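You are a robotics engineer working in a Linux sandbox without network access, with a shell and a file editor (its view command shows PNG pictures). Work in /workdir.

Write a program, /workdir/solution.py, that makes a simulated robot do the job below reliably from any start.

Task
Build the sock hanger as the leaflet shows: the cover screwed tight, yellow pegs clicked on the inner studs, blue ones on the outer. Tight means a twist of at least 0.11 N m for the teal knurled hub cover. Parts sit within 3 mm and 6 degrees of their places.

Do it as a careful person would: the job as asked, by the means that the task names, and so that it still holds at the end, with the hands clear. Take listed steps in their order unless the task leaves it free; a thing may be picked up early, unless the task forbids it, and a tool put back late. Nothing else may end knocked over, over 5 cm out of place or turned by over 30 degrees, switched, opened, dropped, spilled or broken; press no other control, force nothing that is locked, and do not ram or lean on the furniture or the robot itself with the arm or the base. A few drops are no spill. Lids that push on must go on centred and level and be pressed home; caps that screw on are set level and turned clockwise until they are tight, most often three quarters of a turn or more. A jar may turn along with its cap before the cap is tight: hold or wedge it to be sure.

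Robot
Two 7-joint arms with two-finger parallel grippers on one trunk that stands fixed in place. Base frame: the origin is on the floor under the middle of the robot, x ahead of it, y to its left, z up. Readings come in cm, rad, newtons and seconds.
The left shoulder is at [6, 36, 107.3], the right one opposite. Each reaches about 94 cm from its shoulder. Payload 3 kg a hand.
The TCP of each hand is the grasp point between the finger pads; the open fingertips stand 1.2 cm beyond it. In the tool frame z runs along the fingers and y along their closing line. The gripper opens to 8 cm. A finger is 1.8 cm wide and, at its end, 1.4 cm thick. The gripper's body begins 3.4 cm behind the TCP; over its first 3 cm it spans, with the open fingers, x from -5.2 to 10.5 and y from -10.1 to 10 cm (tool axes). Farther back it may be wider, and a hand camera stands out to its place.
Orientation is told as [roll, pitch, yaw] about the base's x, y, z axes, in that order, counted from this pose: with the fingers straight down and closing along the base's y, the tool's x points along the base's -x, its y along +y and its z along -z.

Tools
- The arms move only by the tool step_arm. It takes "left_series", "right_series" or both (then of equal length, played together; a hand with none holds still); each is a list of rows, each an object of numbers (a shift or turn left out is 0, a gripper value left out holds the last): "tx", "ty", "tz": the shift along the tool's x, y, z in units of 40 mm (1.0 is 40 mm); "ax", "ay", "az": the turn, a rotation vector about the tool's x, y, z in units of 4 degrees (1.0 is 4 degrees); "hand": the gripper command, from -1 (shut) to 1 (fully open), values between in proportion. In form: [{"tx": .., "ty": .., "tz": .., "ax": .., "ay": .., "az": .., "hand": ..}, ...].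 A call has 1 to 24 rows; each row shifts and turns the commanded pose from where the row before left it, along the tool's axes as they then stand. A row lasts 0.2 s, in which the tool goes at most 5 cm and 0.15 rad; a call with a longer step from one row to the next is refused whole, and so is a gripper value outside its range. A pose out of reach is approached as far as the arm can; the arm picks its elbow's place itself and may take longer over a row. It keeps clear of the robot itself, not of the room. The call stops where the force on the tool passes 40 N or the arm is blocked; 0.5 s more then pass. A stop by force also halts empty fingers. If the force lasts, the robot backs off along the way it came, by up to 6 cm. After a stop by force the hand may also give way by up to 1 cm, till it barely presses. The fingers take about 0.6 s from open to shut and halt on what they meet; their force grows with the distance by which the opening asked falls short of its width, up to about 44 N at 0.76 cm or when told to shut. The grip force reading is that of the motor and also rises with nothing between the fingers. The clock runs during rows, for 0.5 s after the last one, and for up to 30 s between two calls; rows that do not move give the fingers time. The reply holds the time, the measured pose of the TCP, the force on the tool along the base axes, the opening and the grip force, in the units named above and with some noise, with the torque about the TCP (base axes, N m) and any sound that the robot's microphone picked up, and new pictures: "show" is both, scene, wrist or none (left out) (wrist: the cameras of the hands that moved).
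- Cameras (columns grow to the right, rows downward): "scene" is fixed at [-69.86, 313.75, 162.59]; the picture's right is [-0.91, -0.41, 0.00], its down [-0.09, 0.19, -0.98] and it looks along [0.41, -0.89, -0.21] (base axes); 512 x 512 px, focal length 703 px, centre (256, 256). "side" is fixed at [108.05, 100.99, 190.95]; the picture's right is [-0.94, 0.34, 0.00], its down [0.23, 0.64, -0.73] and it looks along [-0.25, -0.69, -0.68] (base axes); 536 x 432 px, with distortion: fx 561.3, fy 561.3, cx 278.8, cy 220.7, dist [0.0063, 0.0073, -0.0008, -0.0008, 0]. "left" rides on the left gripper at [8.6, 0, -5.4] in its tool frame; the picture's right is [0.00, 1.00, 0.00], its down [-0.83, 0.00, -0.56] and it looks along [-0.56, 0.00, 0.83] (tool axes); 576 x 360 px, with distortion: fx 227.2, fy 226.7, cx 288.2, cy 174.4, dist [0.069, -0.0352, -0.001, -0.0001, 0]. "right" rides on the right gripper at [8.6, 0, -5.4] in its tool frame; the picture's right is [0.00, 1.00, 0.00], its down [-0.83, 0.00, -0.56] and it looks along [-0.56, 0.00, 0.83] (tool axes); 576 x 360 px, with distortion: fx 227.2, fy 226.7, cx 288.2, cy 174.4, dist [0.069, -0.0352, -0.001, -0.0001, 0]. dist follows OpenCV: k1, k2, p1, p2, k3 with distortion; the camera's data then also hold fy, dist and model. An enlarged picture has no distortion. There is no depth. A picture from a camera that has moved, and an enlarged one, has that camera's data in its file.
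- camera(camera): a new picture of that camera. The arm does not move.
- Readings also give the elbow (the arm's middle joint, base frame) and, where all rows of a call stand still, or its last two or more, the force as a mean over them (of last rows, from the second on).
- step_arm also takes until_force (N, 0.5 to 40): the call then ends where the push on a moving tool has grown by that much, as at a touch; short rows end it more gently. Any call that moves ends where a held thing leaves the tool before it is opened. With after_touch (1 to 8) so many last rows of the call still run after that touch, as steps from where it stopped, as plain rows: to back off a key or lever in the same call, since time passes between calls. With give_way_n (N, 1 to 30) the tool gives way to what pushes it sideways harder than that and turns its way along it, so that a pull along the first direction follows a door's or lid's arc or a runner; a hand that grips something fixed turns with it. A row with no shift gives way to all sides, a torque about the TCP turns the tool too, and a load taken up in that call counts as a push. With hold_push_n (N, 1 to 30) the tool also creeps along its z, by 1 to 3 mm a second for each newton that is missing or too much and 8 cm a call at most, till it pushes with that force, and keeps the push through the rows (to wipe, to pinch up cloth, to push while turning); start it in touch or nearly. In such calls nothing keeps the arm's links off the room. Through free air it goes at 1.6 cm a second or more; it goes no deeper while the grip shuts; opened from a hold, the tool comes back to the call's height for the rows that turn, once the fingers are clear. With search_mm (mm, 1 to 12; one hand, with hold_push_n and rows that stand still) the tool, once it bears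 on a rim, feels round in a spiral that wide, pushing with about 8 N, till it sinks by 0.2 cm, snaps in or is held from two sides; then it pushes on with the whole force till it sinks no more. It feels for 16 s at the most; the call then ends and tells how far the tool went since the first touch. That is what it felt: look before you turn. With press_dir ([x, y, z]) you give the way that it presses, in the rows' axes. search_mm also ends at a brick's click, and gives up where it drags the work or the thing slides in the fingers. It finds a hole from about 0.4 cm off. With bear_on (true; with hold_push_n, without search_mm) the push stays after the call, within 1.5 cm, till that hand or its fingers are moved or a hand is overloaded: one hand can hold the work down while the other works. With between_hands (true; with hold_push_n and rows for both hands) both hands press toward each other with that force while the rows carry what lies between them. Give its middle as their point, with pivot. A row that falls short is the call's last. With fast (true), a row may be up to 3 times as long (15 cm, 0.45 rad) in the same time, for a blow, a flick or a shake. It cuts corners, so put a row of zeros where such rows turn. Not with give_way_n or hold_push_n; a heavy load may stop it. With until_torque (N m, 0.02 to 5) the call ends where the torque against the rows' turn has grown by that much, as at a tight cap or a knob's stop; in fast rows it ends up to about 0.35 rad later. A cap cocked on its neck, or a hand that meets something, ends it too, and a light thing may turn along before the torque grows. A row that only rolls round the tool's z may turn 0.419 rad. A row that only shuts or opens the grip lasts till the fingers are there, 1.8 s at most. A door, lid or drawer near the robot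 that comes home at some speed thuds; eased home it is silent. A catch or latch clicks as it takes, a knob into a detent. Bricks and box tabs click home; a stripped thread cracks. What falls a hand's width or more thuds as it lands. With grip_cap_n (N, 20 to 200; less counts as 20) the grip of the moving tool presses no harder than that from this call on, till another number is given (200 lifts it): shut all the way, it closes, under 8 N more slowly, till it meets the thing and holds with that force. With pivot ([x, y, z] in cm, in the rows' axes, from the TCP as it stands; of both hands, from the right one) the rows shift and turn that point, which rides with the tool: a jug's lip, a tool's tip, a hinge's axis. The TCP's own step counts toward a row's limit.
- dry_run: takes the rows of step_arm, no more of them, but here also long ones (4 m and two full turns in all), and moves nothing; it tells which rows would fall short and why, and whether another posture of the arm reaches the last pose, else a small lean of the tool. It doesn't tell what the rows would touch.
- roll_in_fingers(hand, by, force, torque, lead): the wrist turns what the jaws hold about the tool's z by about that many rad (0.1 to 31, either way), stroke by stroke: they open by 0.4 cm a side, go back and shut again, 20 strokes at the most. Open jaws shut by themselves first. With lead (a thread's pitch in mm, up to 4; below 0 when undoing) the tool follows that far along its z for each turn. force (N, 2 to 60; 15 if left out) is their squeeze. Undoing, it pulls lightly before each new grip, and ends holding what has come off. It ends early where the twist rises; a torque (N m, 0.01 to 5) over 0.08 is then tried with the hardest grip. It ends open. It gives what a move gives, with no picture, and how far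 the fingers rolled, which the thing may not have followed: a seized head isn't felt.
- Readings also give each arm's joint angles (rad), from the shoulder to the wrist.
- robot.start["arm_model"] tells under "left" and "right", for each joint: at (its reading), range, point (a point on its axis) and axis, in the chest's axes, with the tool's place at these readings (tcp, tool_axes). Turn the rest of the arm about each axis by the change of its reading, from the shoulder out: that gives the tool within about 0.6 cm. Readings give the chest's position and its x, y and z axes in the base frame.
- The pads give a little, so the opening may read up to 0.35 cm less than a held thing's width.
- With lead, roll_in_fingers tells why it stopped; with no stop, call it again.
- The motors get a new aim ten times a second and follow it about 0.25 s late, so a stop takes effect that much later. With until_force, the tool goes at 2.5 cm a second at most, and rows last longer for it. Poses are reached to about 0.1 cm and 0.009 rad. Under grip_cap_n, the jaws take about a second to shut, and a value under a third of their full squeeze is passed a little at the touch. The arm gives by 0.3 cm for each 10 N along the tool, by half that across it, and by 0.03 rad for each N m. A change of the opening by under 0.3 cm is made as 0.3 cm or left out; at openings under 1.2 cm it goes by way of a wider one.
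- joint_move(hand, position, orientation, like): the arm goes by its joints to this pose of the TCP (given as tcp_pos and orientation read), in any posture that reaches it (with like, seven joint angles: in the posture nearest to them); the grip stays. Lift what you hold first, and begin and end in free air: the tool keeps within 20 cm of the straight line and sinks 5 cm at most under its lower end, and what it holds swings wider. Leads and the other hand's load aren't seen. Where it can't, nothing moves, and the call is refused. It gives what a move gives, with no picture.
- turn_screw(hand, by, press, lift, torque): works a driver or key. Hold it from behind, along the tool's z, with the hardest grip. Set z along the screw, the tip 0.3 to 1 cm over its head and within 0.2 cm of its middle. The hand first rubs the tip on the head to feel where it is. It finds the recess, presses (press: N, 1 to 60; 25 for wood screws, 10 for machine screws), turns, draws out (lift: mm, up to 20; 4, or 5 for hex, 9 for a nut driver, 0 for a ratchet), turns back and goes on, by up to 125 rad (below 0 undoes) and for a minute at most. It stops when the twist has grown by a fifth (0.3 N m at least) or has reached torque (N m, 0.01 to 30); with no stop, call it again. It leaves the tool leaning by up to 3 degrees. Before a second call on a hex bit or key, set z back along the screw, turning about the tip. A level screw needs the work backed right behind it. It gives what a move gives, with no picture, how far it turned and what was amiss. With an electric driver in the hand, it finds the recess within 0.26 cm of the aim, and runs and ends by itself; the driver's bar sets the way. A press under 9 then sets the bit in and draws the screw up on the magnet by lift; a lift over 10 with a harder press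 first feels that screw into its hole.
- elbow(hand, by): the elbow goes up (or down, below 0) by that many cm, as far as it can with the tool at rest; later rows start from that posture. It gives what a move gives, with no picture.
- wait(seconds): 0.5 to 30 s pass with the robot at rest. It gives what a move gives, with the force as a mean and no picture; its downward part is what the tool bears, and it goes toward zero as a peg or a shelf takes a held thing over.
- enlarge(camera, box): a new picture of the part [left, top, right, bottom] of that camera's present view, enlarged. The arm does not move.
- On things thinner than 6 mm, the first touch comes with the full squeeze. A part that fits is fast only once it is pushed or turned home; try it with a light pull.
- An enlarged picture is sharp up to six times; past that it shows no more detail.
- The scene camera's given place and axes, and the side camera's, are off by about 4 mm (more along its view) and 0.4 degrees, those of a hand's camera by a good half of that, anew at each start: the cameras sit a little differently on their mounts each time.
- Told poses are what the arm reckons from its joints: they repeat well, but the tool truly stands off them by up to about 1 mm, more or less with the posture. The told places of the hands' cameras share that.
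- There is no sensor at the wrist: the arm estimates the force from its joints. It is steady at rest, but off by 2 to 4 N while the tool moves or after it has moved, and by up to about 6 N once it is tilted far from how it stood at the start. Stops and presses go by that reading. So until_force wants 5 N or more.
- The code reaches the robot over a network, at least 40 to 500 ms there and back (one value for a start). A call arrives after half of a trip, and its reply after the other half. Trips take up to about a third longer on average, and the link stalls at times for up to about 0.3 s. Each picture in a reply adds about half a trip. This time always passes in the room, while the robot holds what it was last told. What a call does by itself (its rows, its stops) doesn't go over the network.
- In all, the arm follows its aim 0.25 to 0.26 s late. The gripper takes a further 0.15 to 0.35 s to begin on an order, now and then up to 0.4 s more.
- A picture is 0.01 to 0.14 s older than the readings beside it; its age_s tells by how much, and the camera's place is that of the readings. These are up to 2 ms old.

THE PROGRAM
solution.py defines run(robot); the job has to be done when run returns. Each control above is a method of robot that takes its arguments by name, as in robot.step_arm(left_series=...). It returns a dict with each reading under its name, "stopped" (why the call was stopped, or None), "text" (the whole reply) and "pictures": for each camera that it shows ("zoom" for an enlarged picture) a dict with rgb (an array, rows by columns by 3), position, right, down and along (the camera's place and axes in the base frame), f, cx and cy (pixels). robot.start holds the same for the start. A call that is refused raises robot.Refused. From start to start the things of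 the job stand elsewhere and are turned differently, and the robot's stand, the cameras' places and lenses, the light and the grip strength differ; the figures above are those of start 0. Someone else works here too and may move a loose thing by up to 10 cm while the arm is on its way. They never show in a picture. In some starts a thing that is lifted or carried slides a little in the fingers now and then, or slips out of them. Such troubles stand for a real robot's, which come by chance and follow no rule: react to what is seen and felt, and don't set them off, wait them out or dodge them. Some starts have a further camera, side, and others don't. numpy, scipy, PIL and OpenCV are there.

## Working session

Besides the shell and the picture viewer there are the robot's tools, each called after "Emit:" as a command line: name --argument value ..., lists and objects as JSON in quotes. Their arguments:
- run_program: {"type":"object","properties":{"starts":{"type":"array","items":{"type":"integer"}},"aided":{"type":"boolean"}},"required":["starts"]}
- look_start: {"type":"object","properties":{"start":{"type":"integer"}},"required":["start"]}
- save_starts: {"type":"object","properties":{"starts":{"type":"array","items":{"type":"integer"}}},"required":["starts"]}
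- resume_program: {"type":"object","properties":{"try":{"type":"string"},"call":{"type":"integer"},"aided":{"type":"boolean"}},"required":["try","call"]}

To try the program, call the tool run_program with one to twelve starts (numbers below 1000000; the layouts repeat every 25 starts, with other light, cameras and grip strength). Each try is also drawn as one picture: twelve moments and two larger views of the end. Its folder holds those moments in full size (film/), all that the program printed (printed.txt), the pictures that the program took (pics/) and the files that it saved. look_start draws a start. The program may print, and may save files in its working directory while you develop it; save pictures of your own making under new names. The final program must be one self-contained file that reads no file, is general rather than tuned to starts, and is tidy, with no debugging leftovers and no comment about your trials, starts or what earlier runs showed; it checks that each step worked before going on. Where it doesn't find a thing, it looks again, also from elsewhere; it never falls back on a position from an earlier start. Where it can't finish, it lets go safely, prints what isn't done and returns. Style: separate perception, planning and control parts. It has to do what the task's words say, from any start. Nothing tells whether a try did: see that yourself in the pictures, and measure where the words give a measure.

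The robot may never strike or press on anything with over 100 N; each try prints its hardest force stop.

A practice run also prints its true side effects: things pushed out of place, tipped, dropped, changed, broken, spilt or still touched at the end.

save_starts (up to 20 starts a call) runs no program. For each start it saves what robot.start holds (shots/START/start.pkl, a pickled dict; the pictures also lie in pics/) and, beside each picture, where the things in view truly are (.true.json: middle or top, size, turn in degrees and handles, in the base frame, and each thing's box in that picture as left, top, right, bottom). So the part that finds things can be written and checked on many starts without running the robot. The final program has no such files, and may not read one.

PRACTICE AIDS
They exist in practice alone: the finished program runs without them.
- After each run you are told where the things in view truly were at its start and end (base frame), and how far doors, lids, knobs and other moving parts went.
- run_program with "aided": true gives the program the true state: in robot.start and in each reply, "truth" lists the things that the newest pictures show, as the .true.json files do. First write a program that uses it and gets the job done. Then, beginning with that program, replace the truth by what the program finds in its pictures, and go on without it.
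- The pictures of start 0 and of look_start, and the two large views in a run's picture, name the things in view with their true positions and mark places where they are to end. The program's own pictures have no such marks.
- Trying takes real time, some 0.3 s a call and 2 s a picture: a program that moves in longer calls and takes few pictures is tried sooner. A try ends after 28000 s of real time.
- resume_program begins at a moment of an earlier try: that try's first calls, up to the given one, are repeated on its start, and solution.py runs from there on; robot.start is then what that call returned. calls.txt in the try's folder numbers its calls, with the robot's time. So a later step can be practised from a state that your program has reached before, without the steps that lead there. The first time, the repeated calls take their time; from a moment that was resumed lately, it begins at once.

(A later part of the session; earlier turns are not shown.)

```bash
cd /workdir && cat src/60_job.py
```

```text
# ============================================================================
# The job
# ============================================================================


class Assembly(Handler):
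    """The steps of the leaflet, each checked before the next one begins."""

    # So many steps may pass without a further part being fitted.
    PATIENCE = 45
    # Where to aim beside the seen place of a pin or stud, one try after the other.
    MISSES = ((0, 0, 0), (0, 0, 0), (0.15, 0, 0), (-0.15, 0, 0), (0, 0.15, 0), (0, -0.15, 0))
    # Strokes on the cover, as (angle, press, twist at which to stop). Long ones run it down till it is just short of
    # its seat and the firm one tightens it. The proving one must then drag the hub round on the table, which under
    # that press takes about twice the twist that is asked for.
    LONG, FIRM, PROVING = (5.1, 12.0, 0.7), (1.2, 24.0, 0.24), (0.3, 18.0, 0.7)
    RUN_DOWN = 2 * math.pi * THREAD_TURNS - 0.5
    SKEW_LIMIT, LEAN_LIMIT = math.radians(1.5), math.radians(2.3)

    def __init__(self, robot):
        super().__init__(robot)
        self.informed = self.sited = self.tight = self.inspected = False
        self.turned, self.anchor, self.idle = 0.0, None, 0
        self.remedies = [self.shove, self.make_room]

    def advance(self):
        """Does the next thing that is to be done."""
        bench = self.bench
        uncalibrated = [hand for hand in self.rig.hands if not hand.calibrated]
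        colours = list(filter(bench.vacant, STUDS))
        if not self.informed:
            return self.recover()
        if uncalibrated:
            self.informed = len(uncalibrated) > 1
            return self.calibrate(uncalibrated[-1])
        if bench.hunches:
            return self.examine(bench.hunches[0])
        if any(map(self.set_aside, bench.strays())):
            return None
        if not self.sited:
            return self.site_hub()
        if bench.vacant("arm"):
            return self.fit_arm()
        if bench.vacant("cover"):
            return self.fit_cover()
        if not self.tight:
            return self.run_down() if self.turned < self.RUN_DOWN else self.tighten()
        return self.fit_peg(colours[0]) if colours else self.inspect()

    def work(self):
        """Goes on till the hanger is built or nothing helps any more."""
        most = 0
        while self.undone() and self.idle < self.PATIENCE:
            try:
                self.advance()
            except (Mishap, ValueError, cv2.error) as mishap:
                print(f"Looking the table over again: {mishap}.")
                self.informed, self.setbacks = False, self.setbacks + 1
                for hand in self.rig.hands:
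                    hand.misgivings[hand.last_grip] += 1.5
            done, self.idle = len(self.bench.filled) + self.tight, self.idle + 1
            if done > most:
                most, self.idle, self.setbacks = done, 0, 0
                for hand in self.rig.hands:
                    hand.misgivings.clear()

    def recover(self):
        """Frees the hands and finds out how everything lies."""
        for hand in self.rig.hands:
            if hand.load:
                self.unload(hand)
        self.take_stock()
        self.informed = True
        if site_cost(self.bench, self.rig.left.reach, self.rig.right.reach, self.bench.hub.pose, standing_room(self.bench)) == math.inf:
            self.sited = False

    def finish(self):
        """Lets go of anything that is still held and takes the hands away."""
        for hand in sorted(self.rig.hands, key=lambda hand: abs(hand.position[1]), reverse=True):
            with contextlib.suppress(Mishap):
                if hand.load:
                    self.set_down(hand)
                self.park(hand)

    def undone(self):
        names = {"arm": "arms", "cover": "cover", "yellow": "yellow pegs", "blue": "blue pegs"}
        items = [f"{name} ({len(self.bench.vacant(kind))} missing)" for kind, name in names.items() if self.bench.vacant(kind)]
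        return items + ["tightening the cover"] * (not self.tight) + ["the last check"] * (not self.inspected)

    # Getting at parts

    def take_part(self, kind):
        """Takes the loose part that is easiest to fit; returns the plan, or None if none can go straight to its place."""
        bench = self.bench
        if not bench.supply(kind):
            raise Mishap(f"no {kind} part is to be seen")
        return self.take(lambda: cheapest(plan_fitting(bench, self.fitter(kind), thing) for thing in bench.supply(kind)))

    def fetch(self, things):
        """Lays one of these things at a better place, or else frees one, trying the remedies by turns."""
        if any(map(self.set_aside, things)):
            return
        self.remedies.reverse()
        if not any(remedy(thing) for remedy in self.remedies for thing in things):
            raise Mishap("a part cannot be taken where it lies")

    def make_room(self, thing):
        """Moves what keeps the hands from a part; tells whether there was a way."""
        bench = self.bench
        others = hindrances(bench, self.rig.hands, thing)
        if any(self.set_aside(other) for other in others if other is not bench.hub):
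            return True
        if bench.hub not in others or not self.carry_hanger(plan_shelters(bench, thing)):
            return False
        self.sited = False
        if thing in bench.loose:
            self.set_aside(thing)
        return True

    def check_seat(self, thing, view):
        """The pose of a part as the picture shows it, which has to be sitting in its place."""
        sighting = SEATED[thing.kind]
        fit = sighting.fit(thing.shape, thing.pose, view, np.eye(4), self.bench.blockers(thing))
        distance, angle = gap(thing.pose, fit.pose)
        if fit.support < sighting.least or max(distance / 3, angle) > (0.25 if thing.kind in STUDS else 0.1):
            raise Mishap(f"the {thing.kind} part does not sit in its place")
        return fit.pose

    # Step 1: the hub

    def site_hub(self):
        """Puts the hub where both hands can work on it."""
        bench = self.bench
        site = plan_site(bench, self.rig.left.reach, self.rig.right.reach)
        if site is None:
            raise Mishap("there is no room for the hanger")
        bench.site, things = site, obstacles(bench, site)
        self.sited = not things and self.carry_hanger([(site, 0.0, None)])
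        if not self.sited:
            self.fetch(things or bench.crowd())

    # Step 2: the arms

    def fit_arm(self):
        bench, hub = self.bench, self.bench.hub
        plan = self.take_part("arm")
        if plan is None:
            self.fetch(bench.crowd() or sorted(bench.supply("arm"), key=lambda arm: arm.middle[0]))
            return
        hand, spoke = plan.hand, plan.spoke
        self.travel(hand, hand.tool_for(shifted(bench.seat("arm", spoke), z=1.35)))
        for miss in self.MISSES:
            self.locate(hub, hand.close_up(hub.corners, 0), self.locate_load(hand))
            if inverse(hand.load.held)[0, 3] < HUB_RADIUS - PIN_CIRCLE + FINGER_HALF + 0.05:
                raise Mishap("the arm is held too near its hole")
            if self.drop_on_pin(hand, bench.seat("arm", spoke) @ frame(miss)):
                break
        else:
            raise Mishap("the arm does not go onto its pin")
        self.let_go(hand, 4)
        arm = Thing("arm", bench.seat("arm", spoke))
        view = hand.close_up(np.vstack([hub.corners, arm.corners]), 0)
        self.locate(hub, view, placed([arm]))
        self.check_seat(Thing("arm", bench.seat("arm", spoke)), view)
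        bench.filled.add(("arm", spoke))

    def drop_on_pin(self, hand, seat):
        """Lowers the held arm onto its pin; if it stays on top, lifts it again and says so."""
        hand.settle(shifted(seat, z=1.1))
        start = hand.load_pose[2, 3] - seat[2, 3]
        hand.nudge(z=0.55 - start, step=1)
        self.check_grip(hand)
        if hand.load_pose[2, 3] - seat[2, 3] > 0.76:
            hand.nudge(z=0.8, step=1)
            return False
        hand.nudge(z=-0.52, step=0.3)
        return True

    # Step 3: the cover

    def wound_back(self, hand, height, angle):
        """The tool's pose over the hub, with the wrist wound back for a clockwise turn by that angle."""
        point = self.bench.hub.pose[:3, 3] + (height + KNOB_HOLD) * UP
        return tool_pose(point, hand.reach.middle_yaw(point) + max(angle / 2, 1.5))

    def fit_cover(self):
        bench, hub = self.bench, self.bench.hub
        plan = self.take_part("cover")
        if plan is None:
            self.fetch(bench.supply("cover"))
            return
        hand = plan.hand
        tool = self.wound_back(hand, 5.3, self.LONG[0])
        self.travel(hand, shifted(tool, *(5 * heading(tool_angles(tool)[0]))))
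        self.locate(hub, hand.close_up(hub.corners, 0), self.locate_load(hand))
        top = flat_frame(*hub.pose[:3, 3] + (POST_TOP + 0.3) * UP, yaw_of(hand.load_pose))
        hand.move(hand.tool_for(shifted(top, z=1)))
        hand.settle(top)
        hand.nudge(z=THREAD_START - 0.15 - (hand.load_pose[2, 3] - hub.pose[2, 3]), step=0.4)
        self.check_grip(hand)
        if hand.load_pose[2, 3] - hub.pose[2, 3] > THREAD_START + 0.35:
            hand.nudge(z=2)
            raise Mishap("the cover does not go onto the post")
        bench.filled.add(("cover", 0))
        self.turned, self.tight = 0.0, False
        self.run_down()

    def turn_cover(self, *strokes):
        """Turns the cover in one grip while pressing down, which holds the hub fast on the table."""
        hand = self.fitter("cover")
        if not hand.load:
            self.travel(hand, self.wound_back(hand, THREAD_START + 2.2, strokes[0][0]), knob_grip(0).opening)
            cover = self.locate_cover(hand.close_up(self.bench.hub.corners, 0.5))
            self.close_on(hand, cover, knob_grip(tool_angles(hand.pose)[0]))
            # Were the hub left to creep, the loose arms would trail behind it.
            hand.nudge(*np.clip(self.anchor - cover.pose[:2, 3], -0.3, 0.3))
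        for stroke in strokes:
            hand.screw(*stroke)
        self.check_grip(hand)
        self.let_go(hand, 1.2)

    def run_down(self):
        if not self.turned:
            self.anchor = self.bench.hub.pose[:2, 3]
        angle = min(self.LONG[0], self.RUN_DOWN + 0.01 - self.turned)
        self.turn_cover((angle, *self.LONG[1:]))
        self.turned += angle

    def tighten(self):
        """Turns the cover on; it is tight once the hub is seen to have turned along."""
        bench = self.bench
        if bench.crowd():
            self.fetch(bench.crowd())
            return
        self.overview()
        for _ in range(16):
            before = yaw_of(bench.hub.pose)
            self.turn_cover(self.FIRM, self.PROVING)
            self.overview()
            self.tight = wrap(before - yaw_of(bench.hub.pose)) > self.PROVING[0] / 2
            if self.tight:
                return
        raise Mishap("the cover does not get tight")

    # Steps 4 and 5: the pegs

    def fit_peg(self, colour):
        bench, hand = self.bench, self.fitter(colour)
        plan = self.take_part(colour)
        if plan is None:
            pose = plan_turn(bench, hand, colour)
            if pose is None or not self.carry_hanger([(pose, 0.0, None)]):
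                self.fetch(bench.crowd() or bench.supply(colour))
            return
        arm = Thing("arm", bench.seat("arm", plan.spoke))
        on_arm, under_arm = inverse(arm.pose) @ plan.goal, inverse(arm.pose) @ bench.hub.pose
        self.travel(hand, hand.tool_for(shifted(plan.goal, z=2.2)))
        for miss in self.MISSES:
            around = apply(arm.pose @ on_arm, box(-3.5, 3.5, -1, 1, -ARM_SIDE, 0))
            self.locate(arm, hand.close_up(around), self.locate_load(hand))
            bench.hub.pose = arm.pose @ under_arm
            if self.snap_on(hand, arm.pose @ on_arm @ frame(miss)):
                break
        else:
            raise Mishap("the peg does not click onto its stud")
        self.let_go(hand)
        self.set_upright(plan, Thing(colour, arm.pose @ on_arm))

    def set_upright(self, plan, peg):
        """Checks a peg that has clicked; if it leans on its stud, takes it again and rights it."""
        hand = plan.hand
        for _ in range(3):
            seen = self.check_seat(peg, hand.close_up(peg.corners, 1.0))
            self.bench.filled.add((peg.kind, plan.spoke))
            if seen[2, 2] > math.cos(self.LEAN_LIMIT):
                return
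            self.close_on(hand, Thing(peg.kind, seen), plan.grip)
            hand.move(hand.tool_for(flat_frame(*seen[:3, 3], yaw_of(seen))), step=0.5)
            self.let_go(hand)

    def snap_on(self, hand, seat):
        """Presses the held peg onto its stud till it clicks; if it does not, lifts it again and says so."""
        hand.settle(shifted(seat, z=1.2))
        aim = hand.load_pose[2, 3] - seat[2, 3]
        for depth in np.arange(-0.35, -1.4, -0.15):
            hand.nudge(z=depth - aim, step=0.25)
            aim, clicked = depth, self.rig.heard("snap")
            if clicked or hand.push > 26:
                break
        hand.nudge(z=hand.load_pose[2, 3] - seat[2, 3] - aim)
        self.check_grip(hand)
        if not clicked:
            hand.move(hand.tool_for(shifted(seat, z=2.2)), step=1)
        return clicked

    # The last check

    def inspect(self):
        """Looks the hanger over: arms that lie askew are straightened, what is not in its place counts as not fitted."""
        bench = self.bench
        self.overview()
        spokes = bench.askew(self.SKEW_LIMIT * (1 if self.idle < 15 else 1.7))
        plan = cheapest(plan_straightening(bench, self.rig.hands, spoke) for spoke in spokes)
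        if plan:
            self.straighten(plan)
        elif not spokes:
            self.take_stock()
            self.inspected = not any(map(bench.vacant, FIT_GRIPS))
        elif not self.carry_hanger(plan_sideways(bench, spokes)):
            raise Mishap("the hanger cannot be turned")

    def straighten(self, plan):
        """Guides an arm to the middle of its channel by its outer peg while the other hand holds the hub."""
        hand, peg, grip = plan.hand, plan.thing, plan.grip
        helper = next(other for other in self.rig.hands if other is not hand)
        with self.hub_held(helper, yaw_of(peg.pose)):
            self.travel(hand, shifted(grip.at_start(peg), z=self.HOVER), grip.opening)
            seen = self.check_seat(peg, hand.close_up(peg.corners, 1.0))
            place = seen[:3, 3] - self.bench.skews[plan.spoke] * STUDS["blue"] * peg.pose[:3, 1]
            tool = grip.at_goal(frame(place, peg.pose[:3, :3]))
            if hand.move(shifted(tool, z=self.HOVER), tool, step=1.5, until_force=11):
                hand.open(0)
                hand.open(grip.opening)
            hand.move(shifted(hand.pose, z=self.HOVER), step=2)


def run(robot):
    job = Assembly(robot)
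    try:
        job.work()
    finally:
        job.finish()
        print(f"Not done: {', '.join(job.undone())}." if job.undone() else "The sock hanger is built.")
```

```bash
cd /workdir && sed -n 150,205p src/45_plan.py; cat dev/dbg.py dev/slip.py dev/e12.py dev/mk.sh dev/ed.py; ls runs | tail -12
```

```text
def stud_grip(yaw, lean):
    corner = np.append(0.45 * heading(yaw) + (STUDS["yellow"], 0), ARM_SIDE + 0.12)
    return Grip(by_corner(corner, yaw, lean, -1), 2.2, 0.5, 3 + 6 * lean)


def righting_grip(side):
    """The inner stud of an arm that lies on its side; let go nearly upright, the arm tips onto its foot."""
    corner, edge = np.array([STUDS["yellow"], -0.15 * side, ARM_SIDE + 0.12]), frame((0, -0.68 * side, 0))
    return Grip(by_corner(corner, side * math.pi / 2, 1.42, -1), 2.2, 0.5, 2, edge @ roll_frame(0.45 * side) @ inverse(edge))


def raising_grip(yaw, lean):
    """The head of a lying peg, taken so that the tool stays over the table when the peg is stood up."""
    corner = np.append(-0.37 * heading(yaw), 5.05)
    return Grip(by_corner(corner, yaw, lean, 1), *((2.8, 1.6) if abs(math.sin(yaw)) > 0.5 else (2.5, 1.2)), 2 * lean)


def lying_grip(spine, quarter, place, yaw, lean, opening, width, cost):
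    """A grip from above on a long part that is rolled by so many quarter turns; `place` is seen from its middle."""
    tool = tool_pose((*place, tip_height(lean) - 0.35), yaw, lean)
    return Grip(spine @ roll_frame(quarter * math.pi / 2) @ tool, opening, width, cost + 5 * lean)


def knob_grip(yaw, lean=0.0):
    return Grip(tool_pose((0, 0, KNOB_HOLD + 0.5 * abs(lean)), yaw, lean), 4.6, 3.08, 8 * abs(lean))


LEANS, BOTH_WAYS, CROSSWISE = (0.0, 0.2, 0.4), (0.0, math.pi), (math.pi / 2, -math.pi / 2)
PEG_GRIPS = [Grip(tool_pose((0, 0, PEG_HOLD), yaw, lean), 2.7, 1.65, 8 * abs(lean))
             for yaw in CROSSWISE for lean in np.arange(-0.3, 0.51, 0.05)]
PEG_GRIPS += [Grip(tool_pose((0, 0, PEG_HOLD), yaw), 2.3, 1.14, 2.0) for yaw in BOTH_WAYS]
FIT_GRIPS = {"arm": [side_grip()], "cover": [knob_grip(yaw) for yaw in ALL_ROUND], "yellow": PEG_GRIPS, "blue": PEG_GRIPS}
UPENDING_GRIPS = dict.fromkeys(STUDS, [raising_grip(yaw, lean) for yaw in BOTH_WAYS + CROSSWISE for lean in (1.2, 1.3)])
UPENDING_GRIPS["arm"] = [righting_grip(side) for side in (1, -1)]
CARRY_GRIPS = {
    "hub": [Grip(tool_pose((0, 0, 1.75 + tip_height(lean)), yaw, lean), 2.6, 0.72, 8 * lean)
            for yaw in ALL_ROUND for lean in (0.0, 0.1, 0.2, 0.3, 0.4)],
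    "cover": [knob_grip(yaw, lean) for yaw in ALL_ROUND for lean in (0.0, 0.15, 0.3, 0.45)],
    "arm": UPENDING_GRIPS["arm"]
    + [side_grip(along, yaw, lean, abs(along - ARM_MIDDLE) / 4 + 5 * lean)
       for along in (ARM_MIDDLE, 3.3, 8.6, 1.0, 11.0) for yaw in BOTH_WAYS for lean in LEANS]
    + [stud_grip(yaw, lean) for yaw in ALL_ROUND for lean in np.arange(0.1, 0.75, 0.07)]
    + [lying_grip(ARM_SPINE, quarter, (along, 0), yaw, lean, 2.4, 1.25, abs(along) / 4)
       for quarter in (1, 3) for along in (-2.3, 1.6, 3.6, -4.8) for yaw in BOTH_WAYS for lean in LEANS],
}
CARRY_GRIPS.update(dict.fromkeys(STUDS, (
    PEG_GRIPS + UPENDING_GRIPS["blue"]
    + [Grip(tool_pose((0, 0, PEG_HOLD + 0.3), yaw, lean), 2.3, 1.14, 2 + 8 * lean) for yaw in BOTH_WAYS for lean in (0.2, 0.4)]
    + [lying_grip(PEG_SPINE, quarter, (along, 0), yaw, lean, width + 1.2, width, cost)
       for quarter, head in enumerate((1.6, 1.2) * 2)
       for along, width, cost in ((1.2, head, 0), (2.3, head, 1), (-2.9, 1.25, 1)) for yaw in BOTH_WAYS for lean in LEANS]
    + [lying_grip(PEG_SPINE, quarter, (0, across), yaw, lean, 7.8, PEG_TOP - 0.05, 2 + abs(across))
       for quarter in range(4) for across in (0, 0.45, -0.45) for yaw in CROSSWISE for lean in LEANS])))
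# The knob of the screwed-on cover, held so that the gripper's body lies between two spokes and

# ---- dev logging ----
import time as _time, traceback as _tb
np.set_printoptions(precision=2,suppress=True,linewidth=200)
def xyyaw(p): return np.array([*p[:3,3],np.degrees(yaw_of(p))])
def tw(p): return np.concatenate([p[:3,3],np.degrees(rotvec(p[:3,:3]))])
_KNOWN=('t:','left_','right_','chest','left joints','right joints')
def extra(r): return ' | '.join(l for l in r['text'].split('\n') if not l.startswith(_KNOWN+('stops so far',)))
_log=open('log.txt','w'); _print=print; _S={'n':0,'t':0,'rig':None}
def log(*a): _print(*a,file=_log,flush=True)
def print(*a): log('!!',_S['n'],_S['t'],*a)
_names={id(HUB):'hub',id(ARM):'arm',id(COVER):'cover',id(PEG):'peg',id(HUB_OUTLINE):'outline',id(BOARD):'board'}
def dump(view,items,tag='',blockers=()):
    sc=1.5
    im=cv2.resize(view.rgb[...,::-1],None,fx=sc,fy=sc,interpolation=cv2.INTER_CUBIC)
    for sh,pose in items:
        p=sh.trace(view,pose,blockers,spacing=5)[2]
        for u in view.project(apply(pose,p)):
            cv2.circle(im,tuple(((u+0.5)*sc*8-4).round().astype(int)),7,(0,0,255),-1,cv2.LINE_AA,3)
    cv2.imwrite('ov%04d_%s.jpg'%(_S['n'],tag),im)
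_call=Rig.call
def _logged_call(self,name,**a):
    r=_call(self,name,**a); _S['n']+=1; _S['t']=r.get('t'); _S['rig']=self
    if name not in ('camera','enlarge'):
        for h in self.hands:
            if f'{h.side}_series' in a or a.get('hand')==h.side:
                log(f"    {_S['n']} t={r['t']} {h.side[0]}{len(a.get(h.side+'_series',[]))} p={h.position} a={np.array(tool_angles(h.pose))} F={np.array(h.read('force'))} Mz={h.read('moment')[2]} w={h.width} j={np.array(h.read('joint angles')).round(1)}",extra(r))
    return r
Rig.call=_logged_call
_sfit=Sighting.fit
def _logged_fit(self,shape,pose,view,basis,blockers=()):
    f=_sfit(self,shape,pose,view,basis,blockers); held=self is HELD
    log(f"  FIT {_S['n']} {'held' if held else 'rest'} {_names[id(shape)]} s={f.support:.2f} n={f.count} at={xyyaw(f.pose)} d={tw(inverse(pose@basis)@f.pose@basis)}")
    if f.support<0.72 or (held and (shape is not PEG or gap(pose,f.pose)[0]>0.2)): dump(view,[(shape,f.pose)],_names[id(shape)],blockers)
    return f
Sighting.fit=_logged_fit
def _wrap(cls,name,after=None):
    f=getattr(cls,name)
    def g(self,*a,**k):
        log(f"> {name} {_S['n']} t={_S['t']}",*[x if isinstance(x,(str,int,float,tuple)) else getattr(x,'side',getattr(x,'kind','')) for x in a])
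        r=f(self,*a,**k)
        if after: after(self,r,*a)
        return r
    setattr(cls,name,g)
def desc(t):
    return f"{t.kind[0]}{np.array([*t.middle[:2],math.degrees(yaw_of(t.pose))]).round(1)}"+('' if t.upright else f"(z{t.middle[2]:.1f} up{t.pose[2,:3].round(2)})")
def _stock(self,r,*a):
    b=self.bench; log('  STOCK table',round(b.table,2),'hub',xyyaw(b.hub.pose),'board',b.board and xyyaw(b.board.pose),'edge',b.top[:,0].min().round(1),'backdrop',MAP_POINTS[b.backdrop>0][:,0].min() if b.backdrop.any() else None,'filled',len(b.filled))
    log('    loose',' '.join(map(desc,b.loose))); log('    hunches',' '.join(map(desc,b.hunches)))
_wrap(Handler,'take_stock',_stock)
_wrap(Handler,'calibrate',lambda s,r,h:log('  MOUNT',h.side,(h.mount*[1,1,1,100,100,100]).round(3).tolist(),'bias',h.bias,'hub',xyyaw(s.bench.hub.pose)))
_wrap(Handler,'take',lambda s,r,*a:log('  TOOK',r.thing.kind,r.hand.side,'spoke',r.spoke,'grip',np.array([*r.grip.pose[:3,3],*tool_angles(r.grip.pose),r.grip.width]),'tool',np.array(tool_angles(r.hand.pose)),'goal',xyyaw(r.goal),'up',r.goal[2,2].round(2),'cost',round(r.cost,2)) if r else log('  NOPLAN'))
for _n in ('set_aside','put_down','examine','unload','set_down','carry_hanger','shove'): _wrap(Handler,_n)
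for _n in ('site_hub','fit_arm','fit_cover','tighten','straighten','fit_peg','set_upright','inspect','recover','finish','fetch','make_room'): _wrap(Assembly,_n)
_wrap(Assembly,'turn_cover')
_cs=Assembly.check_seat
def _logged_seat(self,thing,view):
    try: p=_cs(self,thing,view)
    except Mishap: dump(view,[(thing.shape,thing.pose)],'seat'); raise
    log(f"  SEAT {_S['n']} {thing.kind}",tw(inverse(thing.pose)@p)); return p
Assembly.check_seat=_logged_seat
_fp=fit_pose; _last=[]
def fit_pose(*a,**k):
    f=_fp(*a,**k); _last.append(f); del _last[:-8]; return f
_rc=Bench.read_cover
def _logged_cover(self,view):
    c=_rc(self,view); f=_last[-1]; log(f"  COVER {_S['n']} s={f.support:.2f}",f.pose[:3,3],'h',round(f.pose[2,3]-self.hub.pose[2,3],3))
    if f.support<0.65: dump(view,[(COVER,f.pose)],'cover')
    return c
Bench.read_cover=_logged_cover
_rh=Bench.read_hanger
def _logged_hanger(self,view):
    r=_rh(self,view); log(f"  HANGER {_S['n']} hub",xyyaw(self.hub.pose),'skews',np.degrees(self.skews).round(1),'s',np.array([f.support for f in _last[-7:]]))
    if not r or not _S.get('hanger'): _S['hanger']=1; dump(view,[(HUB_OUTLINE,self.hub.pose)]+placed(self.fitted()),'hanger')
    return r
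Bench.read_hanger=_logged_hanger
_sf=Scan.fit
def _logged_scan(self):
    f=_sf(self); t=Thing(self.hunch.kind,f.pose); log(f"  SCAN {_S['n']} s={f.support:.2f} n={f.count}",desc(self.hunch),'->',desc(t),'low',round(t.corners[:,2].min()-self.table,2))
    for k,v in enumerate(self.views): dump(v,[(t.shape,t.pose)],f'scan{k}',self.blockers)
    import pickle
    with open(f"scan{_S['n']:04d}.pkl",'wb') as o:
        pickle.dump(dict(hunch=(self.hunch.kind,self.hunch.pose),known=[(k.kind,k.pose) for k in self.known],table=self.table,n=_S['n'],
                         views=[dict(rgb=cv2.imencode('.png',v.rgb)[1].tobytes(),pose=v.pose.tolist(),f=float(v.focal[0]),c=(v.centre+0.5).tolist(),tool=v.tool.tolist()) for v in self.views]),o)
    return f
Scan.fit=_logged_scan
def _pack(v):
    return dict(rgb=cv2.imencode('.png',v.rgb)[1].tobytes(),pose=v.pose.tolist(),f=v.focal.tolist(),c=(v.centre+0.5).tolist(),dist=None if v.dist is None else v.dist.tolist(),tool=v.tool.tolist())
def _state(b):
    L=lambda ts:[(t.kind,t.pose.tolist()) for t in ts]
    return dict(table=b.table,hub=b.hub and b.hub.pose.tolist(),board=b.board and b.board.pose.tolist(),site=None if b.site is None else b.site.tolist(),loose=L(b.loose),hunches=L(b.hunches),filled=sorted(b.filled),skews=list(b.skews),doubts=[list(d) for d in b.doubts],
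                top=None if b.top is None else b.top.tolist(),backdrop=None if b.backdrop is None else cv2.imencode('.png',np.uint8(b.backdrop*8))[1].tobytes())
def _save(name,d):
    import pickle
    with open(f"{name}{_S['n']:04d}.pkl",'wb') as o: pickle.dump(d,o)
_read=Bench.read
def _logged_read(self,survey,untouched):
    _save('survey',dict(views=[_pack(v) for v in survey.views],bench=_state(self),untouched=untouched))
    r=_read(self,survey,untouched); log('  READ',len(survey.views),r); return r
Bench.read=_logged_read
_fetch=Assembly.fetch
def _logged_fetch(self,things):
    _save('bench',_state(self.bench)); return _fetch(self,things)
Assembly.fetch=_logged_fetch
_run=run
def run(robot):
    try: _run(robot)
    except Exception: log(_tb.format_exc()); raise
def truth_line(tr):
    hub=[t for t in tr if 'hanger hub' in t['name']]
    if not hub: return ''
    h=hub[0]; out=[]
    for t in tr:
        if 'arm' in t['name'] and 'hanger' in t['name'] and math.dist(t['centre'][:2],h['centre'][:2])<15:
            out.append((round((t['yaw']-h['yaw']-60)%360),(t['yaw']-h['yaw']+30)%60-30))
    return f"hub {h['centre']} {h['yaw']} arms "+' '.join(f'{a}:{b:+.1f}' for a,b in sorted(out))
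_call2=Rig.call
def _truth_call(self,name,**a):
    r=_call2(self,name,**a)
    if name in ('camera','enlarge') and r.get('truth'):
        import json
        with open('truth.jsonl','a') as f: f.write(json.dumps({'n':_S['n'],'truth':r['truth']})+'\n')
        s=truth_line(r['truth'])
        if s: log('  TRUTH',_S['n'],s)
    return r
Rig.call=_truth_call

# ---- practice-only drop injector ----
import random as _random
_rng=_random.Random()
DROP={'arm':0.0,'cover':0.0,'yellow':0.0,'blue':0.0}; _D={'armed':False,'left':99,'seeded':False}
_travel=Handler.travel
def _drop_travel(self,hand,goal,opening=None):
    if not _D['seeded']:
        _D['seeded']=True; _rng.seed(int(hand.lens['rgb'].sum()))
    _D['armed']=bool(hand.load) and _D['left']>0 and _rng.random()<DROP.get(hand.load.thing.kind,0) and hand
    try: return _travel(self,hand,goal,opening)
    finally: _D['armed']=False
Handler.travel=_drop_travel
_step=Hand.step
def _drop_step(self,rows,**o):
    if _D['armed'] is self and len(rows)>4:
        _D['armed']=False; _D['left']-=1
        k=_rng.randrange(1,len(rows)-2); rows=[dict(r) for r in rows[:k+3]]
        rows[k]['hand']=2*(self.width+1.2)/8-1
        _step(self,rows,**o); log('  DROP',_S['n'],self.load.thing.kind,'row',k,self.position)
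        _step(self,[{'hand':-1}]); self.rig.reading['stopped']='dropped'
        return False
    return _step(self,rows,**o)
Hand.step=_drop_step
DROP.update(arm=0.12,cover=0.3,yellow=0.3,blue=0.3); _D['left']=5
#!/bin/bash
# mk.sh experiment.py : build solution.py from src + dbg + experiment
cd /workdir; cat src/*.py dev/dbg.py "$@" > solution.py; python3 -m py_compile solution.py
def sub(p,a,b,n=1):
    s=open(p).read(); assert a in s,(p,a); open(p,'w').write(s.replace(a,b,n))
def between(p,a,b,new):
    s=open(p).read(); i=s.index(a); j=s.index(b,i); open(p,'w').write(s[:i]+new+s[j:])
G,B,P,C,H,J=['/workdir/src/'+f for f in ('25_parts.py','42_bench.py','45_plan.py','50_control.py','55_handling.py','60_job.py')]
025_start414
025_start416
025_start417
025_start418
026_start408
026_start413
026_start415
026_start418
026_start419
026_start420
026_start421
026_start422
```

```bash
cd /workdir && cat dev/off.py dev/t15.py; grep -vE "^    [0-9]+ t=|TRUTH" runs/026_start408/log.txt | cut -c1-200 | head -150
```

```text
"""offline helpers for survey/bench pickles"""
import sys,glob,pickle,time,types
src=''.join(open(f).read() for f in sorted(glob.glob('/workdir/src/*.py')))
S=types.ModuleType('S'); exec(compile(src,'/tmp/S.py','exec'),S.__dict__); open('/tmp/S.py','w').write(src)
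import numpy as np, cv2, math, collections
np.set_printoptions(precision=2,suppress=True,linewidth=200)
def unpack(v):
    p=np.array(v['pose']); rgb=cv2.imdecode(np.frombuffer(v['rgb'],np.uint8),1)
    d=dict(rgb=rgb,position=p[:3,3],right=p[:3,0],down=p[:3,1],along=p[:3,2],f=v['f'][0],fy=v['f'][1],cx=v['c'][0],cy=v['c'][1])
    if v['dist'] is not None: d['dist']=v['dist']
    view=S.View(d); view.tool=np.array(v['tool']); view.blockers=[(S.Shape(screens=S.gripper_pieces(8.0)),view.tool)]; return view
def bench_of(d):
    b=S.Bench(); A=np.array; T=lambda L:[S.Thing(k,A(p)) for k,p in L]
    b.table=d['table']; b.hub=d['hub'] and S.Thing('hub',A(d['hub'])); b.board=d['board'] and S.Thing('board',A(d['board']))
    b.site=None if d['site'] is None else A(d['site']); b.loose=T(d['loose']); b.hunches=T(d['hunches']); b.filled=set(map(tuple,d['filled'])); b.skews=list(d['skews']); b.doubts=[A(x) for x in d['doubts']]
    b.top=None if d['top'] is None else np.float32(d['top'])
    b.backdrop=None if d['backdrop'] is None else np.float32(cv2.imdecode(np.frombuffer(d['backdrop'],np.uint8),0))/8
    return b
def survey_of(f):
    d=pickle.load(open(f,'rb')); b=bench_of(d['bench']); return S.Survey([unpack(v) for v in d['views']],b.table),b,d['untouched']
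class FakeHand:
    def __init__(s,side):
        s.side=side; g=1 if side=='left' else -1; s.reach=S.Reach(np.array([6,36*g,107.3])); s.misgivings=collections.Counter()
        s.pose=S.tool_pose((58,64*g,102),s.reach.middle_yaw((58,64*g))-0.6*g)
hands=(FakeHand('left'),FakeHand('right'))
def desc(t): return f"{t.kind[0]}{np.array([*t.middle[:2],math.degrees(S.yaw_of(t.pose))]).round(1)}"+('' if t.upright else f"(z{t.middle[2]:.1f} up{t.pose[2,:3].round(2)})")
def ortho(sv,h=0.0):
    for v,l in zip(sv.views,sv.layers):
        for k in range(3): l['rgb%d'%k]=np.float32(v.rgb[...,k])
    return np.dstack([sv.merged('rgb%d'%k,h) for k in (2,1,0)]).astype(np.uint8)
from off import *
b=bench_of(pickle.load(open(sys.argv[1],'rb')))
print([desc(t) for t in b.loose])
for t in b.strays():
    print(desc(t))
    for name,things in (('none',[]),('board',[b.board]),('all',b.things(t))):
        T=S.Terrain(b,things,0.2); A=list(S.approaches(hands,t,S.CARRY_GRIPS[t.kind],T)); print(name,len(A))
    for h,g,tool in A: print('   ',h.side,np.array(S.tool_angles(tool)),g.pose[:3,3],g.width,round(h.reach.strain(tool),2))
    t0=time.time(); print('hind',[desc(x) for x in S.hindrances(b,hands,t)])
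    p=S.plan_aside(b,hands,hands[t.kind!='arm'],t,S.CARRY_GRIPS[t.kind]); print(p and (p.hand.side,p.cost,desc(S.Thing(t.kind,p.goal))),time.time()-t0)
    for lie,ng in S.lies(t): print(len(list(S.itertools.islice(S.free_spots(b,t,lie,hands[t.kind!='arm'],ng),200))))
    t0=time.time(); r=S.plan_shove(b,hands,t) if t.kind!='cover' else None
    print('shove',r and (r[0].side,r[1][:3,3],r[2][:3,3],np.array(S.tool_angles(r[1]))),round(time.time()-t0,1))
> recover 0 t=0
> take_stock 0 t=0
  READ 4 True
  STOCK table 73.74 hub [ 68.61   7.13  73.74 -53.03] board [ 81.79 -31.45  73.74  90.24] edge 52.0 backdrop 91.4 filled 0
    loose b[ 87.3 -38.9  90.2] y[ 81.8 -39.   90.2] b[ 76.3 -39.   90.2] y[ 87.3 -33.9  90.2] b[ 81.8 -34.   90.2] y[ 76.3 -34.   90.2] y[ 87.3 -28.9  90.2] y[ 81.8 -29.   90.2] b[ 76.3 -29.   90.2] b
    hunches 
> calibrate 10 t=None right
  FIT 13 rest hub s=0.88 n=1089 at=[ 68.98   7.41  73.81 -53.14] d=[ 0.37  0.28  0.07  0.    0.   -0.11]
  FIT 15 rest hub s=0.89 n=1177 at=[ 68.7    7.8   73.87 -53.1 ] d=[-0.28  0.39  0.06  0.    0.    0.04]
  FIT 17 rest hub s=0.81 n=1083 at=[ 68.27   7.45  73.8  -53.04] d=[-0.43 -0.34 -0.07  0.    0.    0.06]
  FIT 19 rest hub s=0.90 n=876 at=[ 68.54   7.11  73.67 -53.05] d=[ 0.27 -0.34 -0.13  0.    0.   -0.01]
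  MOUNT right [-0.217, -0.115, -0.361, 0.063, 0.039, 0.101] bias [0. 0. 0.] hub [ 68.63   7.37  74.02 -53.14]
> calibrate 19 t=None left
  FIT 23 rest hub s=0.87 n=1073 at=[ 68.35   7.5   73.53 -53.15] d=[-0.28  0.13 -0.49  0.    0.   -0.01]
  FIT 25 rest hub s=0.90 n=1182 at=[ 68.67   7.55  73.56 -53.22] d=[ 0.32  0.05  0.02  0.    0.   -0.07]
  FIT 27 rest hub s=0.88 n=1103 at=[ 68.79   7.42  73.53 -53.18] d=[ 0.12 -0.13 -0.03  0.    0.    0.04]
  FIT 29 rest hub s=0.90 n=889 at=[ 68.82   7.18  73.59 -53.17] d=[ 0.04 -0.24  0.06  0.    0.    0.01]
  MOUNT left [-0.161, 0.334, -0.285, 0.031, -0.155, -0.098] bias [0.   0.   0.07] hub [ 68.57   7.42  74.02 -53.15]
> recover 29 t=None
> take_stock 29 t=None
  READ 4 True
  STOCK table 74.02 hub [ 68.63   7.33  74.02 -53.2 ] board [ 81.92 -31.31  74.03  90.14] edge 52.0 backdrop 90.80000000000001 filled 0
    loose b[ 87.4 -38.8  90.1] y[ 81.9 -38.8  90.1] b[ 76.4 -38.8  90.1] y[ 87.4 -33.8  90.1] b[ 81.9 -33.8  90.1] y[ 76.4 -33.8  90.1] y[ 87.4 -28.8  90.1] y[ 81.9 -28.8  90.1] b[ 76.4 -28.8  90.1] b
    hunches 
> site_hub 39 t=None
> carry_hanger 39 t=None 
> take 39 t=None 
  FIT 42 rest hub s=0.87 n=1118 at=[ 68.54   7.42  74.02 -53.24] d=[-0.09  0.09 -0.01  0.    0.   -0.04]
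  TOOK hub left spoke None grip [ 0.    0.    2.95 -0.79  0.    0.72] tool [-1.71  0.  ] goal [ 69.     6.    74.02 -30.  ] up 1.0 cost 0.07
> put_down 44 t=97.1 left 
  FIT 49 rest hub s=0.88 n=1107 at=[ 69.02   6.06  74.04 -29.62] d=[0.02 0.06 0.01 0.   0.   0.38]
> fit_arm 49 t=None
> take 49 t=None 
  FIT 51 rest arm s=0.87 n=265 at=[ 74.22  29.65  74.02 -87.2 ] d=[ 0.02  0.04 -0.    0.    0.    0.19]
  TOOK arm left spoke 5 grip [ 3.3   0.    1.75 -0.    0.    1.33] tool [-1.52  0.  ] goal [ 69.04   2.96  74.04 -89.62] up 1.0 cost 0.7
  FIT 56 held arm s=0.95 n=247 at=[ 68.95   2.93  75.41 -90.19] d=[-0.04 -0.01  0.03 -0.    0.08  0.13]
  FIT 56 rest hub s=0.87 n=1096 at=[ 68.98   6.07  74.01 -29.62] d=[-0.03  0.01 -0.03  0.    0.    0.01]
  FIT 66 rest hub s=0.83 n=609 at=[ 68.98   6.06  74.01 -29.74] d=[-0.   -0.01 -0.    0.    0.   -0.12]
  FIT 66 rest arm s=0.93 n=172 at=[ 68.98   2.98  74.01 -89.37] d=[-0.02 -0.02  0.   -0.01  0.09  0.37]
  SEAT 66 arm [-0.02 -0.02  0.   -0.01  0.09  0.37]
> fit_arm 66 t=None
> take 66 t=None 
  FIT 68 rest arm s=0.88 n=263 at=[ 69.88  31.91  74.03 -90.38] d=[0.   0.01 0.   0.   0.   0.21]
  TOOK arm left spoke 4 grip [ 3.3   0.    1.75 -0.    0.    1.33] tool [-1.58 -0.  ] goal [  66.3     4.5    74.01 -149.74] up 1.0 cost 0.8
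  FIT 73 held arm s=0.99 n=250 at=[  66.29    4.44   75.28 -149.26] d=[ 0.13 -0.05  0.06  0.02  0.08 -0.36]
  FIT 73 rest hub s=0.82 n=978 at=[ 69.     6.06  74.03 -29.69] d=[0.02 0.   0.02 0.   0.   0.04]
  FIT 83 rest hub s=0.83 n=547 at=[ 68.98   5.99  74.03 -29.35] d=[-0.02 -0.07  0.    0.    0.    0.35]
  FIT 83 rest arm s=0.91 n=164 at=[  66.31    4.4    74.03 -149.86] d=[ 0.01  0.01 -0.   -0.01  0.09 -0.52]
  SEAT 83 arm [ 0.01  0.01 -0.   -0.01  0.09 -0.52]
> fit_arm 83 t=None
> take 83 t=None 
  FIT 85 rest arm s=0.91 n=260 at=[  58.73   28.52   74.02 -104.22] d=[-0.05 -0.04 -0.    0.    0.    0.03]
  TOOK arm left spoke 0 grip [ 3.3   0.    1.75 -0.    0.    1.33] tool [-1.82  0.  ] goal [ 71.68   4.48  74.03 -29.35] up 1.0 cost 1.09
  FIT 90 held arm s=0.97 n=242 at=[ 71.64   4.48  75.35 -28.98] d=[-0.08 -0.04 -0.05 -0.    0.15 -0.42]
  FIT 90 rest hub s=0.86 n=847 at=[ 68.93   6.02  74.01 -29.38] d=[-0.05  0.03 -0.03  0.    0.   -0.03]
  FIT 96 rest hub s=0.83 n=471 at=[ 68.93   6.    74.02 -29.73] d=[-0.   -0.02  0.01  0.    0.   -0.36]
  FIT 96 rest arm s=0.87 n=176 at=[ 71.66   4.48  74.05 -29.52] d=[ 0.03  0.04  0.03 -0.01  0.07  0.21]
  SEAT 96 arm [ 0.03  0.04  0.03 -0.01  0.07  0.21]
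> fit_arm 96 t=None
> take 96 t=None 
  FIT 98 rest arm s=0.87 n=263 at=[ 62.1   35.58  74.02 -80.83] d=[-0.01  0.   -0.    0.    0.    0.04]
  TOOK arm left spoke 1 grip [ 3.3   0.    1.75 -0.    0.    1.33] tool [-1.41 -0.  ] goal [71.61  7.57 74.02 30.27] up 1.0 cost 1.35
  FIT 103 held arm s=0.89 n=254 at=[71.4   7.41 75.31 30.47] d=[ 0.14  0.04 -0.06 -0.01 -0.75 -0.1 ]
  FIT 103 rest hub s=0.87 n=827 at=[ 68.97   5.98  74.03 -29.25] d=[ 0.04 -0.03  0.02  0.    0.    0.48]
  FIT 111 rest hub s=0.87 n=468 at=[ 69.     5.95  74.01 -30.11] d=[ 0.03 -0.03 -0.02  0.    0.   -0.85]
  FIT 111 rest arm s=0.90 n=175 at=[71.73  7.46 74.03 30.89] d=[ 0.02 -0.05  0.02  0.02  0.06  1.  ]
  SEAT 111 arm [ 0.02 -0.05  0.02  0.02  0.06  1.  ]
> fit_arm 111 t=None
> take 111 t=None 
  FIT 113 rest arm s=0.91 n=260 at=[ 79.63  38.57  74.02 -90.85] d=[-0.02  0.07 -0.    0.    0.    0.32]
  TOOK arm left spoke 3 grip [ 3.3   0.    1.75 -0.    0.    1.33] tool [-1.59  0.  ] goal [ 66.32   7.51  74.01 149.89] up 1.0 cost 1.69
  FIT 118 held arm s=0.95 n=250 at=[ 66.54   7.38  75.3  150.73] d=[ 0.07 -0.04  0.06  0.02 -0.06 -0.27]
  FIT 118 rest hub s=0.82 n=700 at=[ 69.06   6.01  74.05 -30.08] d=[0.06 0.05 0.04 0.   0.   0.03]
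  FIT 126 rest hub s=0.79 n=397 at=[ 69.05   5.91  74.02 -28.86] d=[-0.02 -0.1  -0.02  0.    0.    1.22]
  FIT 126 rest arm s=0.90 n=164 at=[ 66.35   7.44  74.01 149.8 ] d=[ 0.   -0.04 -0.01  0.01 -0.03 -1.34]
  SEAT 126 arm [ 0.   -0.04 -0.01  0.01 -0.03 -1.34]
> fit_arm 126 t=None
> take 126 t=None 
  NOPLAN
> fetch 126 t=None 
> set_aside 126 t=None arm
> take 126 t=None 
  FIT 128 rest arm s=0.93 n=265 at=[  86.79   37.89   74.02 -109.65] d=[-0.01  0.09 -0.    0.    0.    0.32]
  TOOK arm left spoke None grip [ 5.9   0.    1.75 -0.    0.    1.33] tool [-1.91  0.  ] goal [ 83.    38.89  74.02 -90.  ] up 1.0 cost 1.68
> put_down 130 t=217.2 left 
  FIT 135 rest arm s=0.90 n=262 at=[ 82.99  38.89  74.02 -89.82] d=[ 0.01  0.01 -0.    0.    0.    0.18]
> fit_arm 135 t=None
> take 135 t=None 
  NOPLAN
> fetch 135 t=None 
> set_aside 135 t=None arm
> take 135 t=None 
  FIT 137 rest arm s=0.89 n=262 at=[ 83.    38.9   74.02 -89.8 ] d=[ 0.01  0.   -0.    0.    0.    0.01]
  TOOK arm left spoke None grip [ 5.9   0.    1.75 -0.    0.    1.33] tool [-1.57 -0.01] goal [ 83.    38.89  74.02 -90.  ] up 1.0 cost 0.57
> put_down 139 t=228.5 left 
  FIT 144 rest arm s=0.90 n=263 at=[ 82.89  38.96  74.02 -89.8 ] d=[-0.09  0.07 -0.    0.    0.    0.2 ]
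> fit_arm 144 t=None
> take 144 t=None 
  NOPLAN
> fetch 144 t=None 
> set_aside 144 t=None arm
> take 144 t=None 
  FIT 146 rest arm s=0.91 n=261 at=[ 82.9   38.96  74.02 -89.82] d=[ 0.01  0.   -0.    0.    0.   -0.03]
  TOOK arm left spoke None grip [ 5.9   0.    1.75 -0.    0.    1.33] tool [-1.57  0.  ] goal [ 80.    38.88  74.02 -90.  ] up 1.0 cost 0.54
> put_down 148 t=239.7 left 
  FIT 153 rest arm s=0.90 n=261 at=[ 80.03  38.87  74.02 -90.31] d=[-0.   -0.02 -0.    0.    0.   -0.31]
> fit_arm 153 t=None
> take 153 t=None 
  NOPLAN
> fetch 153 t=None 
> set_aside 153 t=None arm
> take 153 t=None 
  FIT 155 rest arm s=0.90 n=264 at=[ 80.03  38.93  74.02 -90.31] d=[-0.    0.06 -0.    0.    0.    0.01]
  TOOK arm left spoke None grip [ 5.9   0.    1.75 -0.    0.    1.33] tool [-1.58  0.  ] goal [ 80.    38.89  74.02 -90.  ] up 1.0 cost 0.0
> put_down 157 t=251.4 left 
  FIT 162 rest arm s=0.91 n=264 at=[ 80.01  38.9   74.02 -90.33] d=[-0.02  0.02 -0.    0.    0.   -0.33]
> fit_arm 162 t=None
> take 162 t=None 
  NOPLAN
> fetch 162 t=None 
> set_aside 162 t=None arm
> take 162 t=None 
  FIT 164 rest arm s=0.90 n=262 at=[ 80.01  38.87  74.02 -90.34] d=[-0.   -0.03 -0.    0.    0.   -0.01]
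  TOOK arm left spoke None grip [ 5.9   0.    1.75 -0.    0.    1.33] tool [-1.58  0.  ] goal [ 80.    38.89  74.02 -90.  ] up 1.0 cost 0.0
> put_down 166 t=262.6 left 
  FIT 171 rest arm s=0.91 n=262 at=[ 80.14  38.9   74.02 -90.37] d=[ 0.1   0.02 -0.    0.    0.   -0.37]
> fit_arm 171 t=None
> take 171 t=None 
  NOPLAN
> fetch 171 t=None 
> set_aside 171 t=None arm
> take 171 t=None 
  FIT 173 rest arm s=0.89 n=265 at=[ 80.13  38.88  74.02 -90.35] d=[-0.01 -0.03 -0.    0.    0.    0.02]
  TOOK arm left spoke None grip [ 5.9   0.    1.75 -0.    0.    1.33] tool [-1.58  0.  ] goal [ 80.    38.88  74.02 -90.  ] up 1.0 cost 0.01
> put_down 175 t=273.7 left 
  FIT 180 rest arm s=0.88 n=263 at=[ 79.89  38.88  74.02 -89.85] d=[-0.1  -0.01 -0.    0.    0.    0.15]
> fit_arm 180 t=None
> take 180 t=None 
  NOPLAN
> fetch 180 t=None 
> set_aside 180 t=None arm
> take 180 t=None 
  FIT 182 rest arm s=0.90 n=261 at=[ 79.89  38.87  74.02 -89.85] d=[-0.   -0.01 -0.    0.    0.    0.  ]
  TOOK arm left spoke None grip [ 5.9   0.    1.75 -0.    0.    1.33] tool [-1.58 -0.  ] goal [ 80.    38.88  74.02 -90.  ] up 1.0 cost 0.01
> put_down 184 t=285.0 left 
  FIT 189 rest arm s=0.88 n=263 at=[ 80.01  38.96  74.02 -89.94] d=[ 0.01  0.07 -0.    0.    0.    0.06]
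> fit_arm 189 t=None
> take 189 t=None 
  NOPLAN
> fetch 189 t=None 
```

```bash
cd /workdir && grep -vE "^    [0-9]+ t=|TRUTH" runs/026_start418/log.txt | cut -c1-220 | awk '/DROP/{c++} {print}' | grep -nE "DROP|!!|SCAN|shove|make_room" | head -40; ls runs/026_start418 | grep -E "pkl" | head -60
```

```text
120:  DROP 215 yellow row 1 [69.67 -6.58 81.91]
121:!! 216 389.7 Looking the table over again: the yellow part is not in the jaws.
131:  SCAN 235 s=0.85 n=864 y[ 77.6 -11.3   0. ] -> y[ 77.7 -11.4  94.6](z75.3 up[ 0.01  1.   -0.01]) low 0.7
133:  SCAN 242 s=0.87 n=779 b[ 86.7 -15.1   0. ] -> b[ 88.4 -15.4  56.7](z75.1 up[-0.06  0.98 -0.17]) low -0.0
135:  SCAN 249 s=0.82 n=818 b[ 81.4 -13.7   0. ] -> b[ 82.6 -14.3  62.5](z75.3 up[-0.  1.  0.]) low 0.75
149:  DROP 255 yellow row 2 [ 74.78 -24.08  86.68]
150:!! 256 494.4 Looking the table over again: the yellow part is not in the jaws.
160:  SCAN 288 s=0.81 n=758 y[ 78.5 -30.    0. ] -> y[ 78.6 -30.   70.9](z75.3 up[ 0.11  0.99 -0.02]) low 0.65
268:> make_room 350 t=None yellow
272:> make_room 350 t=None yellow
301:> shove 359 t=None yellow
304:  SCAN 369 s=0.73 n=662 y[ 79.7 -10.3  94.3](z75.3 up[ 0.01  1.   -0.01]) -> y[ 80.6  -8.7 148.9](z74.8 up[-1.    0.03 -0.06]) low -0.12
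327:> make_room 369 t=None yellow
333:  DROP 374 blue row 1 [ 66.87 -22.68  82.41]
334:!! 375 710.0 Looking the table over again: the blue part is not in the jaws.
344:  SCAN 394 s=0.83 n=724 b[ 66.1 -30.4   0. ] -> b[ 66.  -31.5  12.1](z74.5 up[ 0.    1.   -0.01]) low -0.11
346:  SCAN 401 s=0.74 n=650 b[ 66.3 -24.6   0. ] -> b[ 66.1 -24.9 -34.4](z75.2 up[-0.95  0.21 -0.23]) low -0.03
394:  DROP 436 yellow row 7 [ 78.29 -37.09  79.86]
395:!! 437 847.5 Looking the table over again: the yellow part is not in the jaws.
405:  SCAN 469 s=0.82 n=636 y[ 80.4 -37.6   0. ] -> y[ 80.3 -37.7  77.4](z74.8 up[-1.    0.01 -0.06]) low -0.06
418:!! 471 None Looking the table over again: the yellow part is not where it was.
426:  SCAN 514 s=0.72 n=616 y[ 77.5 -43.6   0. ] -> y[  77.4  -43.9 -108.6](z74.8 up[ 1.   -0.01 -0.06]) low -0.08
438:  DROP 519 yellow row 5 [ 76.93 -45.09  79.92]
439:!! 520 1014.8 Looking the table over again: the yellow part is not in the jaws.
449:  SCAN 565 s=0.85 n=725 y[ 78.3 -41.2   0. ] -> y[ 78.3 -41.4 -18.7](z74.5 up[ 0.  1. -0.]) low -0.12
499:> shove 592 t=None yellow
502:  SCAN 603 s=0.84 n=676 y[ 81.2  -6.4 149.6](z74.9 up[-1.    0.03 -0.06]) -> y[ 81.4  -7.5 -66.3](z74.8 up[ 1.   -0.01 -0.06]) low -0.02
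519:> make_room 603 t=None yellow
520:> shove 603 t=None yellow
523:  SCAN 614 s=0.83 n=710 y[ 82.6  -5.5 -64.1](z74.8 up[ 1.   -0.   -0.06]) -> y[  82.7   -6.9 -114.7](z74.8 up[ 1.   -0.02 -0.07]) low -0.05
599:!! 691 1332.7 Looking the table over again: the blue part is not in the jaws.
609:  SCAN 712 s=0.85 n=822 b[ 82.3 -14.3   0. ] -> b[ 82.4 -14.3  63.2](z75.3 up[ 0.    1.   -0.01]) low 0.73
692:> shove 792 t=None blue
695:  SCAN 803 s=0.83 n=763 b[ 90.  -17.1  57.3](z75.1 up[-0.06  0.98 -0.16]) -> b[ 89.5 -18.   46. ](z74.5 up[-0.01  1.   -0.01]) low -0.05
706:> make_room 803 t=None blue
707:> shove 803 t=None blue
710:  SCAN 814 s=0.72 n=731 b[ 91.2 -16.3  45.8](z74.6 up[-0.01  1.   -0.01]) -> b[ 93.1 -15.1  31.8](z74.5 up[ 0.01  1.   -0.  ]) low -0.06
721:> shove 814 t=None blue
722:> make_room 814 t=None blue
723:!! 814 None Looking the table over again: a part cannot be taken where it lies.
bench0118.pkl
bench0350.pkl
bench0359.pkl
bench0369.pkl
bench0592.pkl
bench0603.pkl
bench0792.pkl
bench0803.pkl
bench0814.pkl
bench0825.pkl
bench0847.pkl
bench0882.pkl
bench0917.pkl
bench0952.pkl
bench0987.pkl
bench1022.pkl
bench1057.pkl
bench1092.pkl
bench1127.pkl
bench1162.pkl
bench1197.pkl
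bench1232.pkl
bench1267.pkl
bench1302.pkl
bench1337.pkl
bench1372.pkl
bench1407.pkl
bench1442.pkl
bench1477.pkl
scan0235.pkl
scan0242.pkl
scan0249.pkl
scan0288.pkl
scan0369.pkl
scan0394.pkl
scan0401.pkl
scan0469.pkl
scan0514.pkl
scan0565.pkl
scan0603.pkl
scan0614.pkl
scan0712.pkl
scan0803.pkl
scan0814.pkl
survey0010.pkl
survey0039.pkl
survey0228.pkl
survey0281.pkl
survey0387.pkl
survey0462.pkl
survey0507.pkl
survey0558.pkl
survey0705.pkl
survey0825.pkl
survey0847.pkl
survey0882.pkl
survey0917.pkl
survey0952.pkl
survey0987.pkl
survey1022.pkl
```

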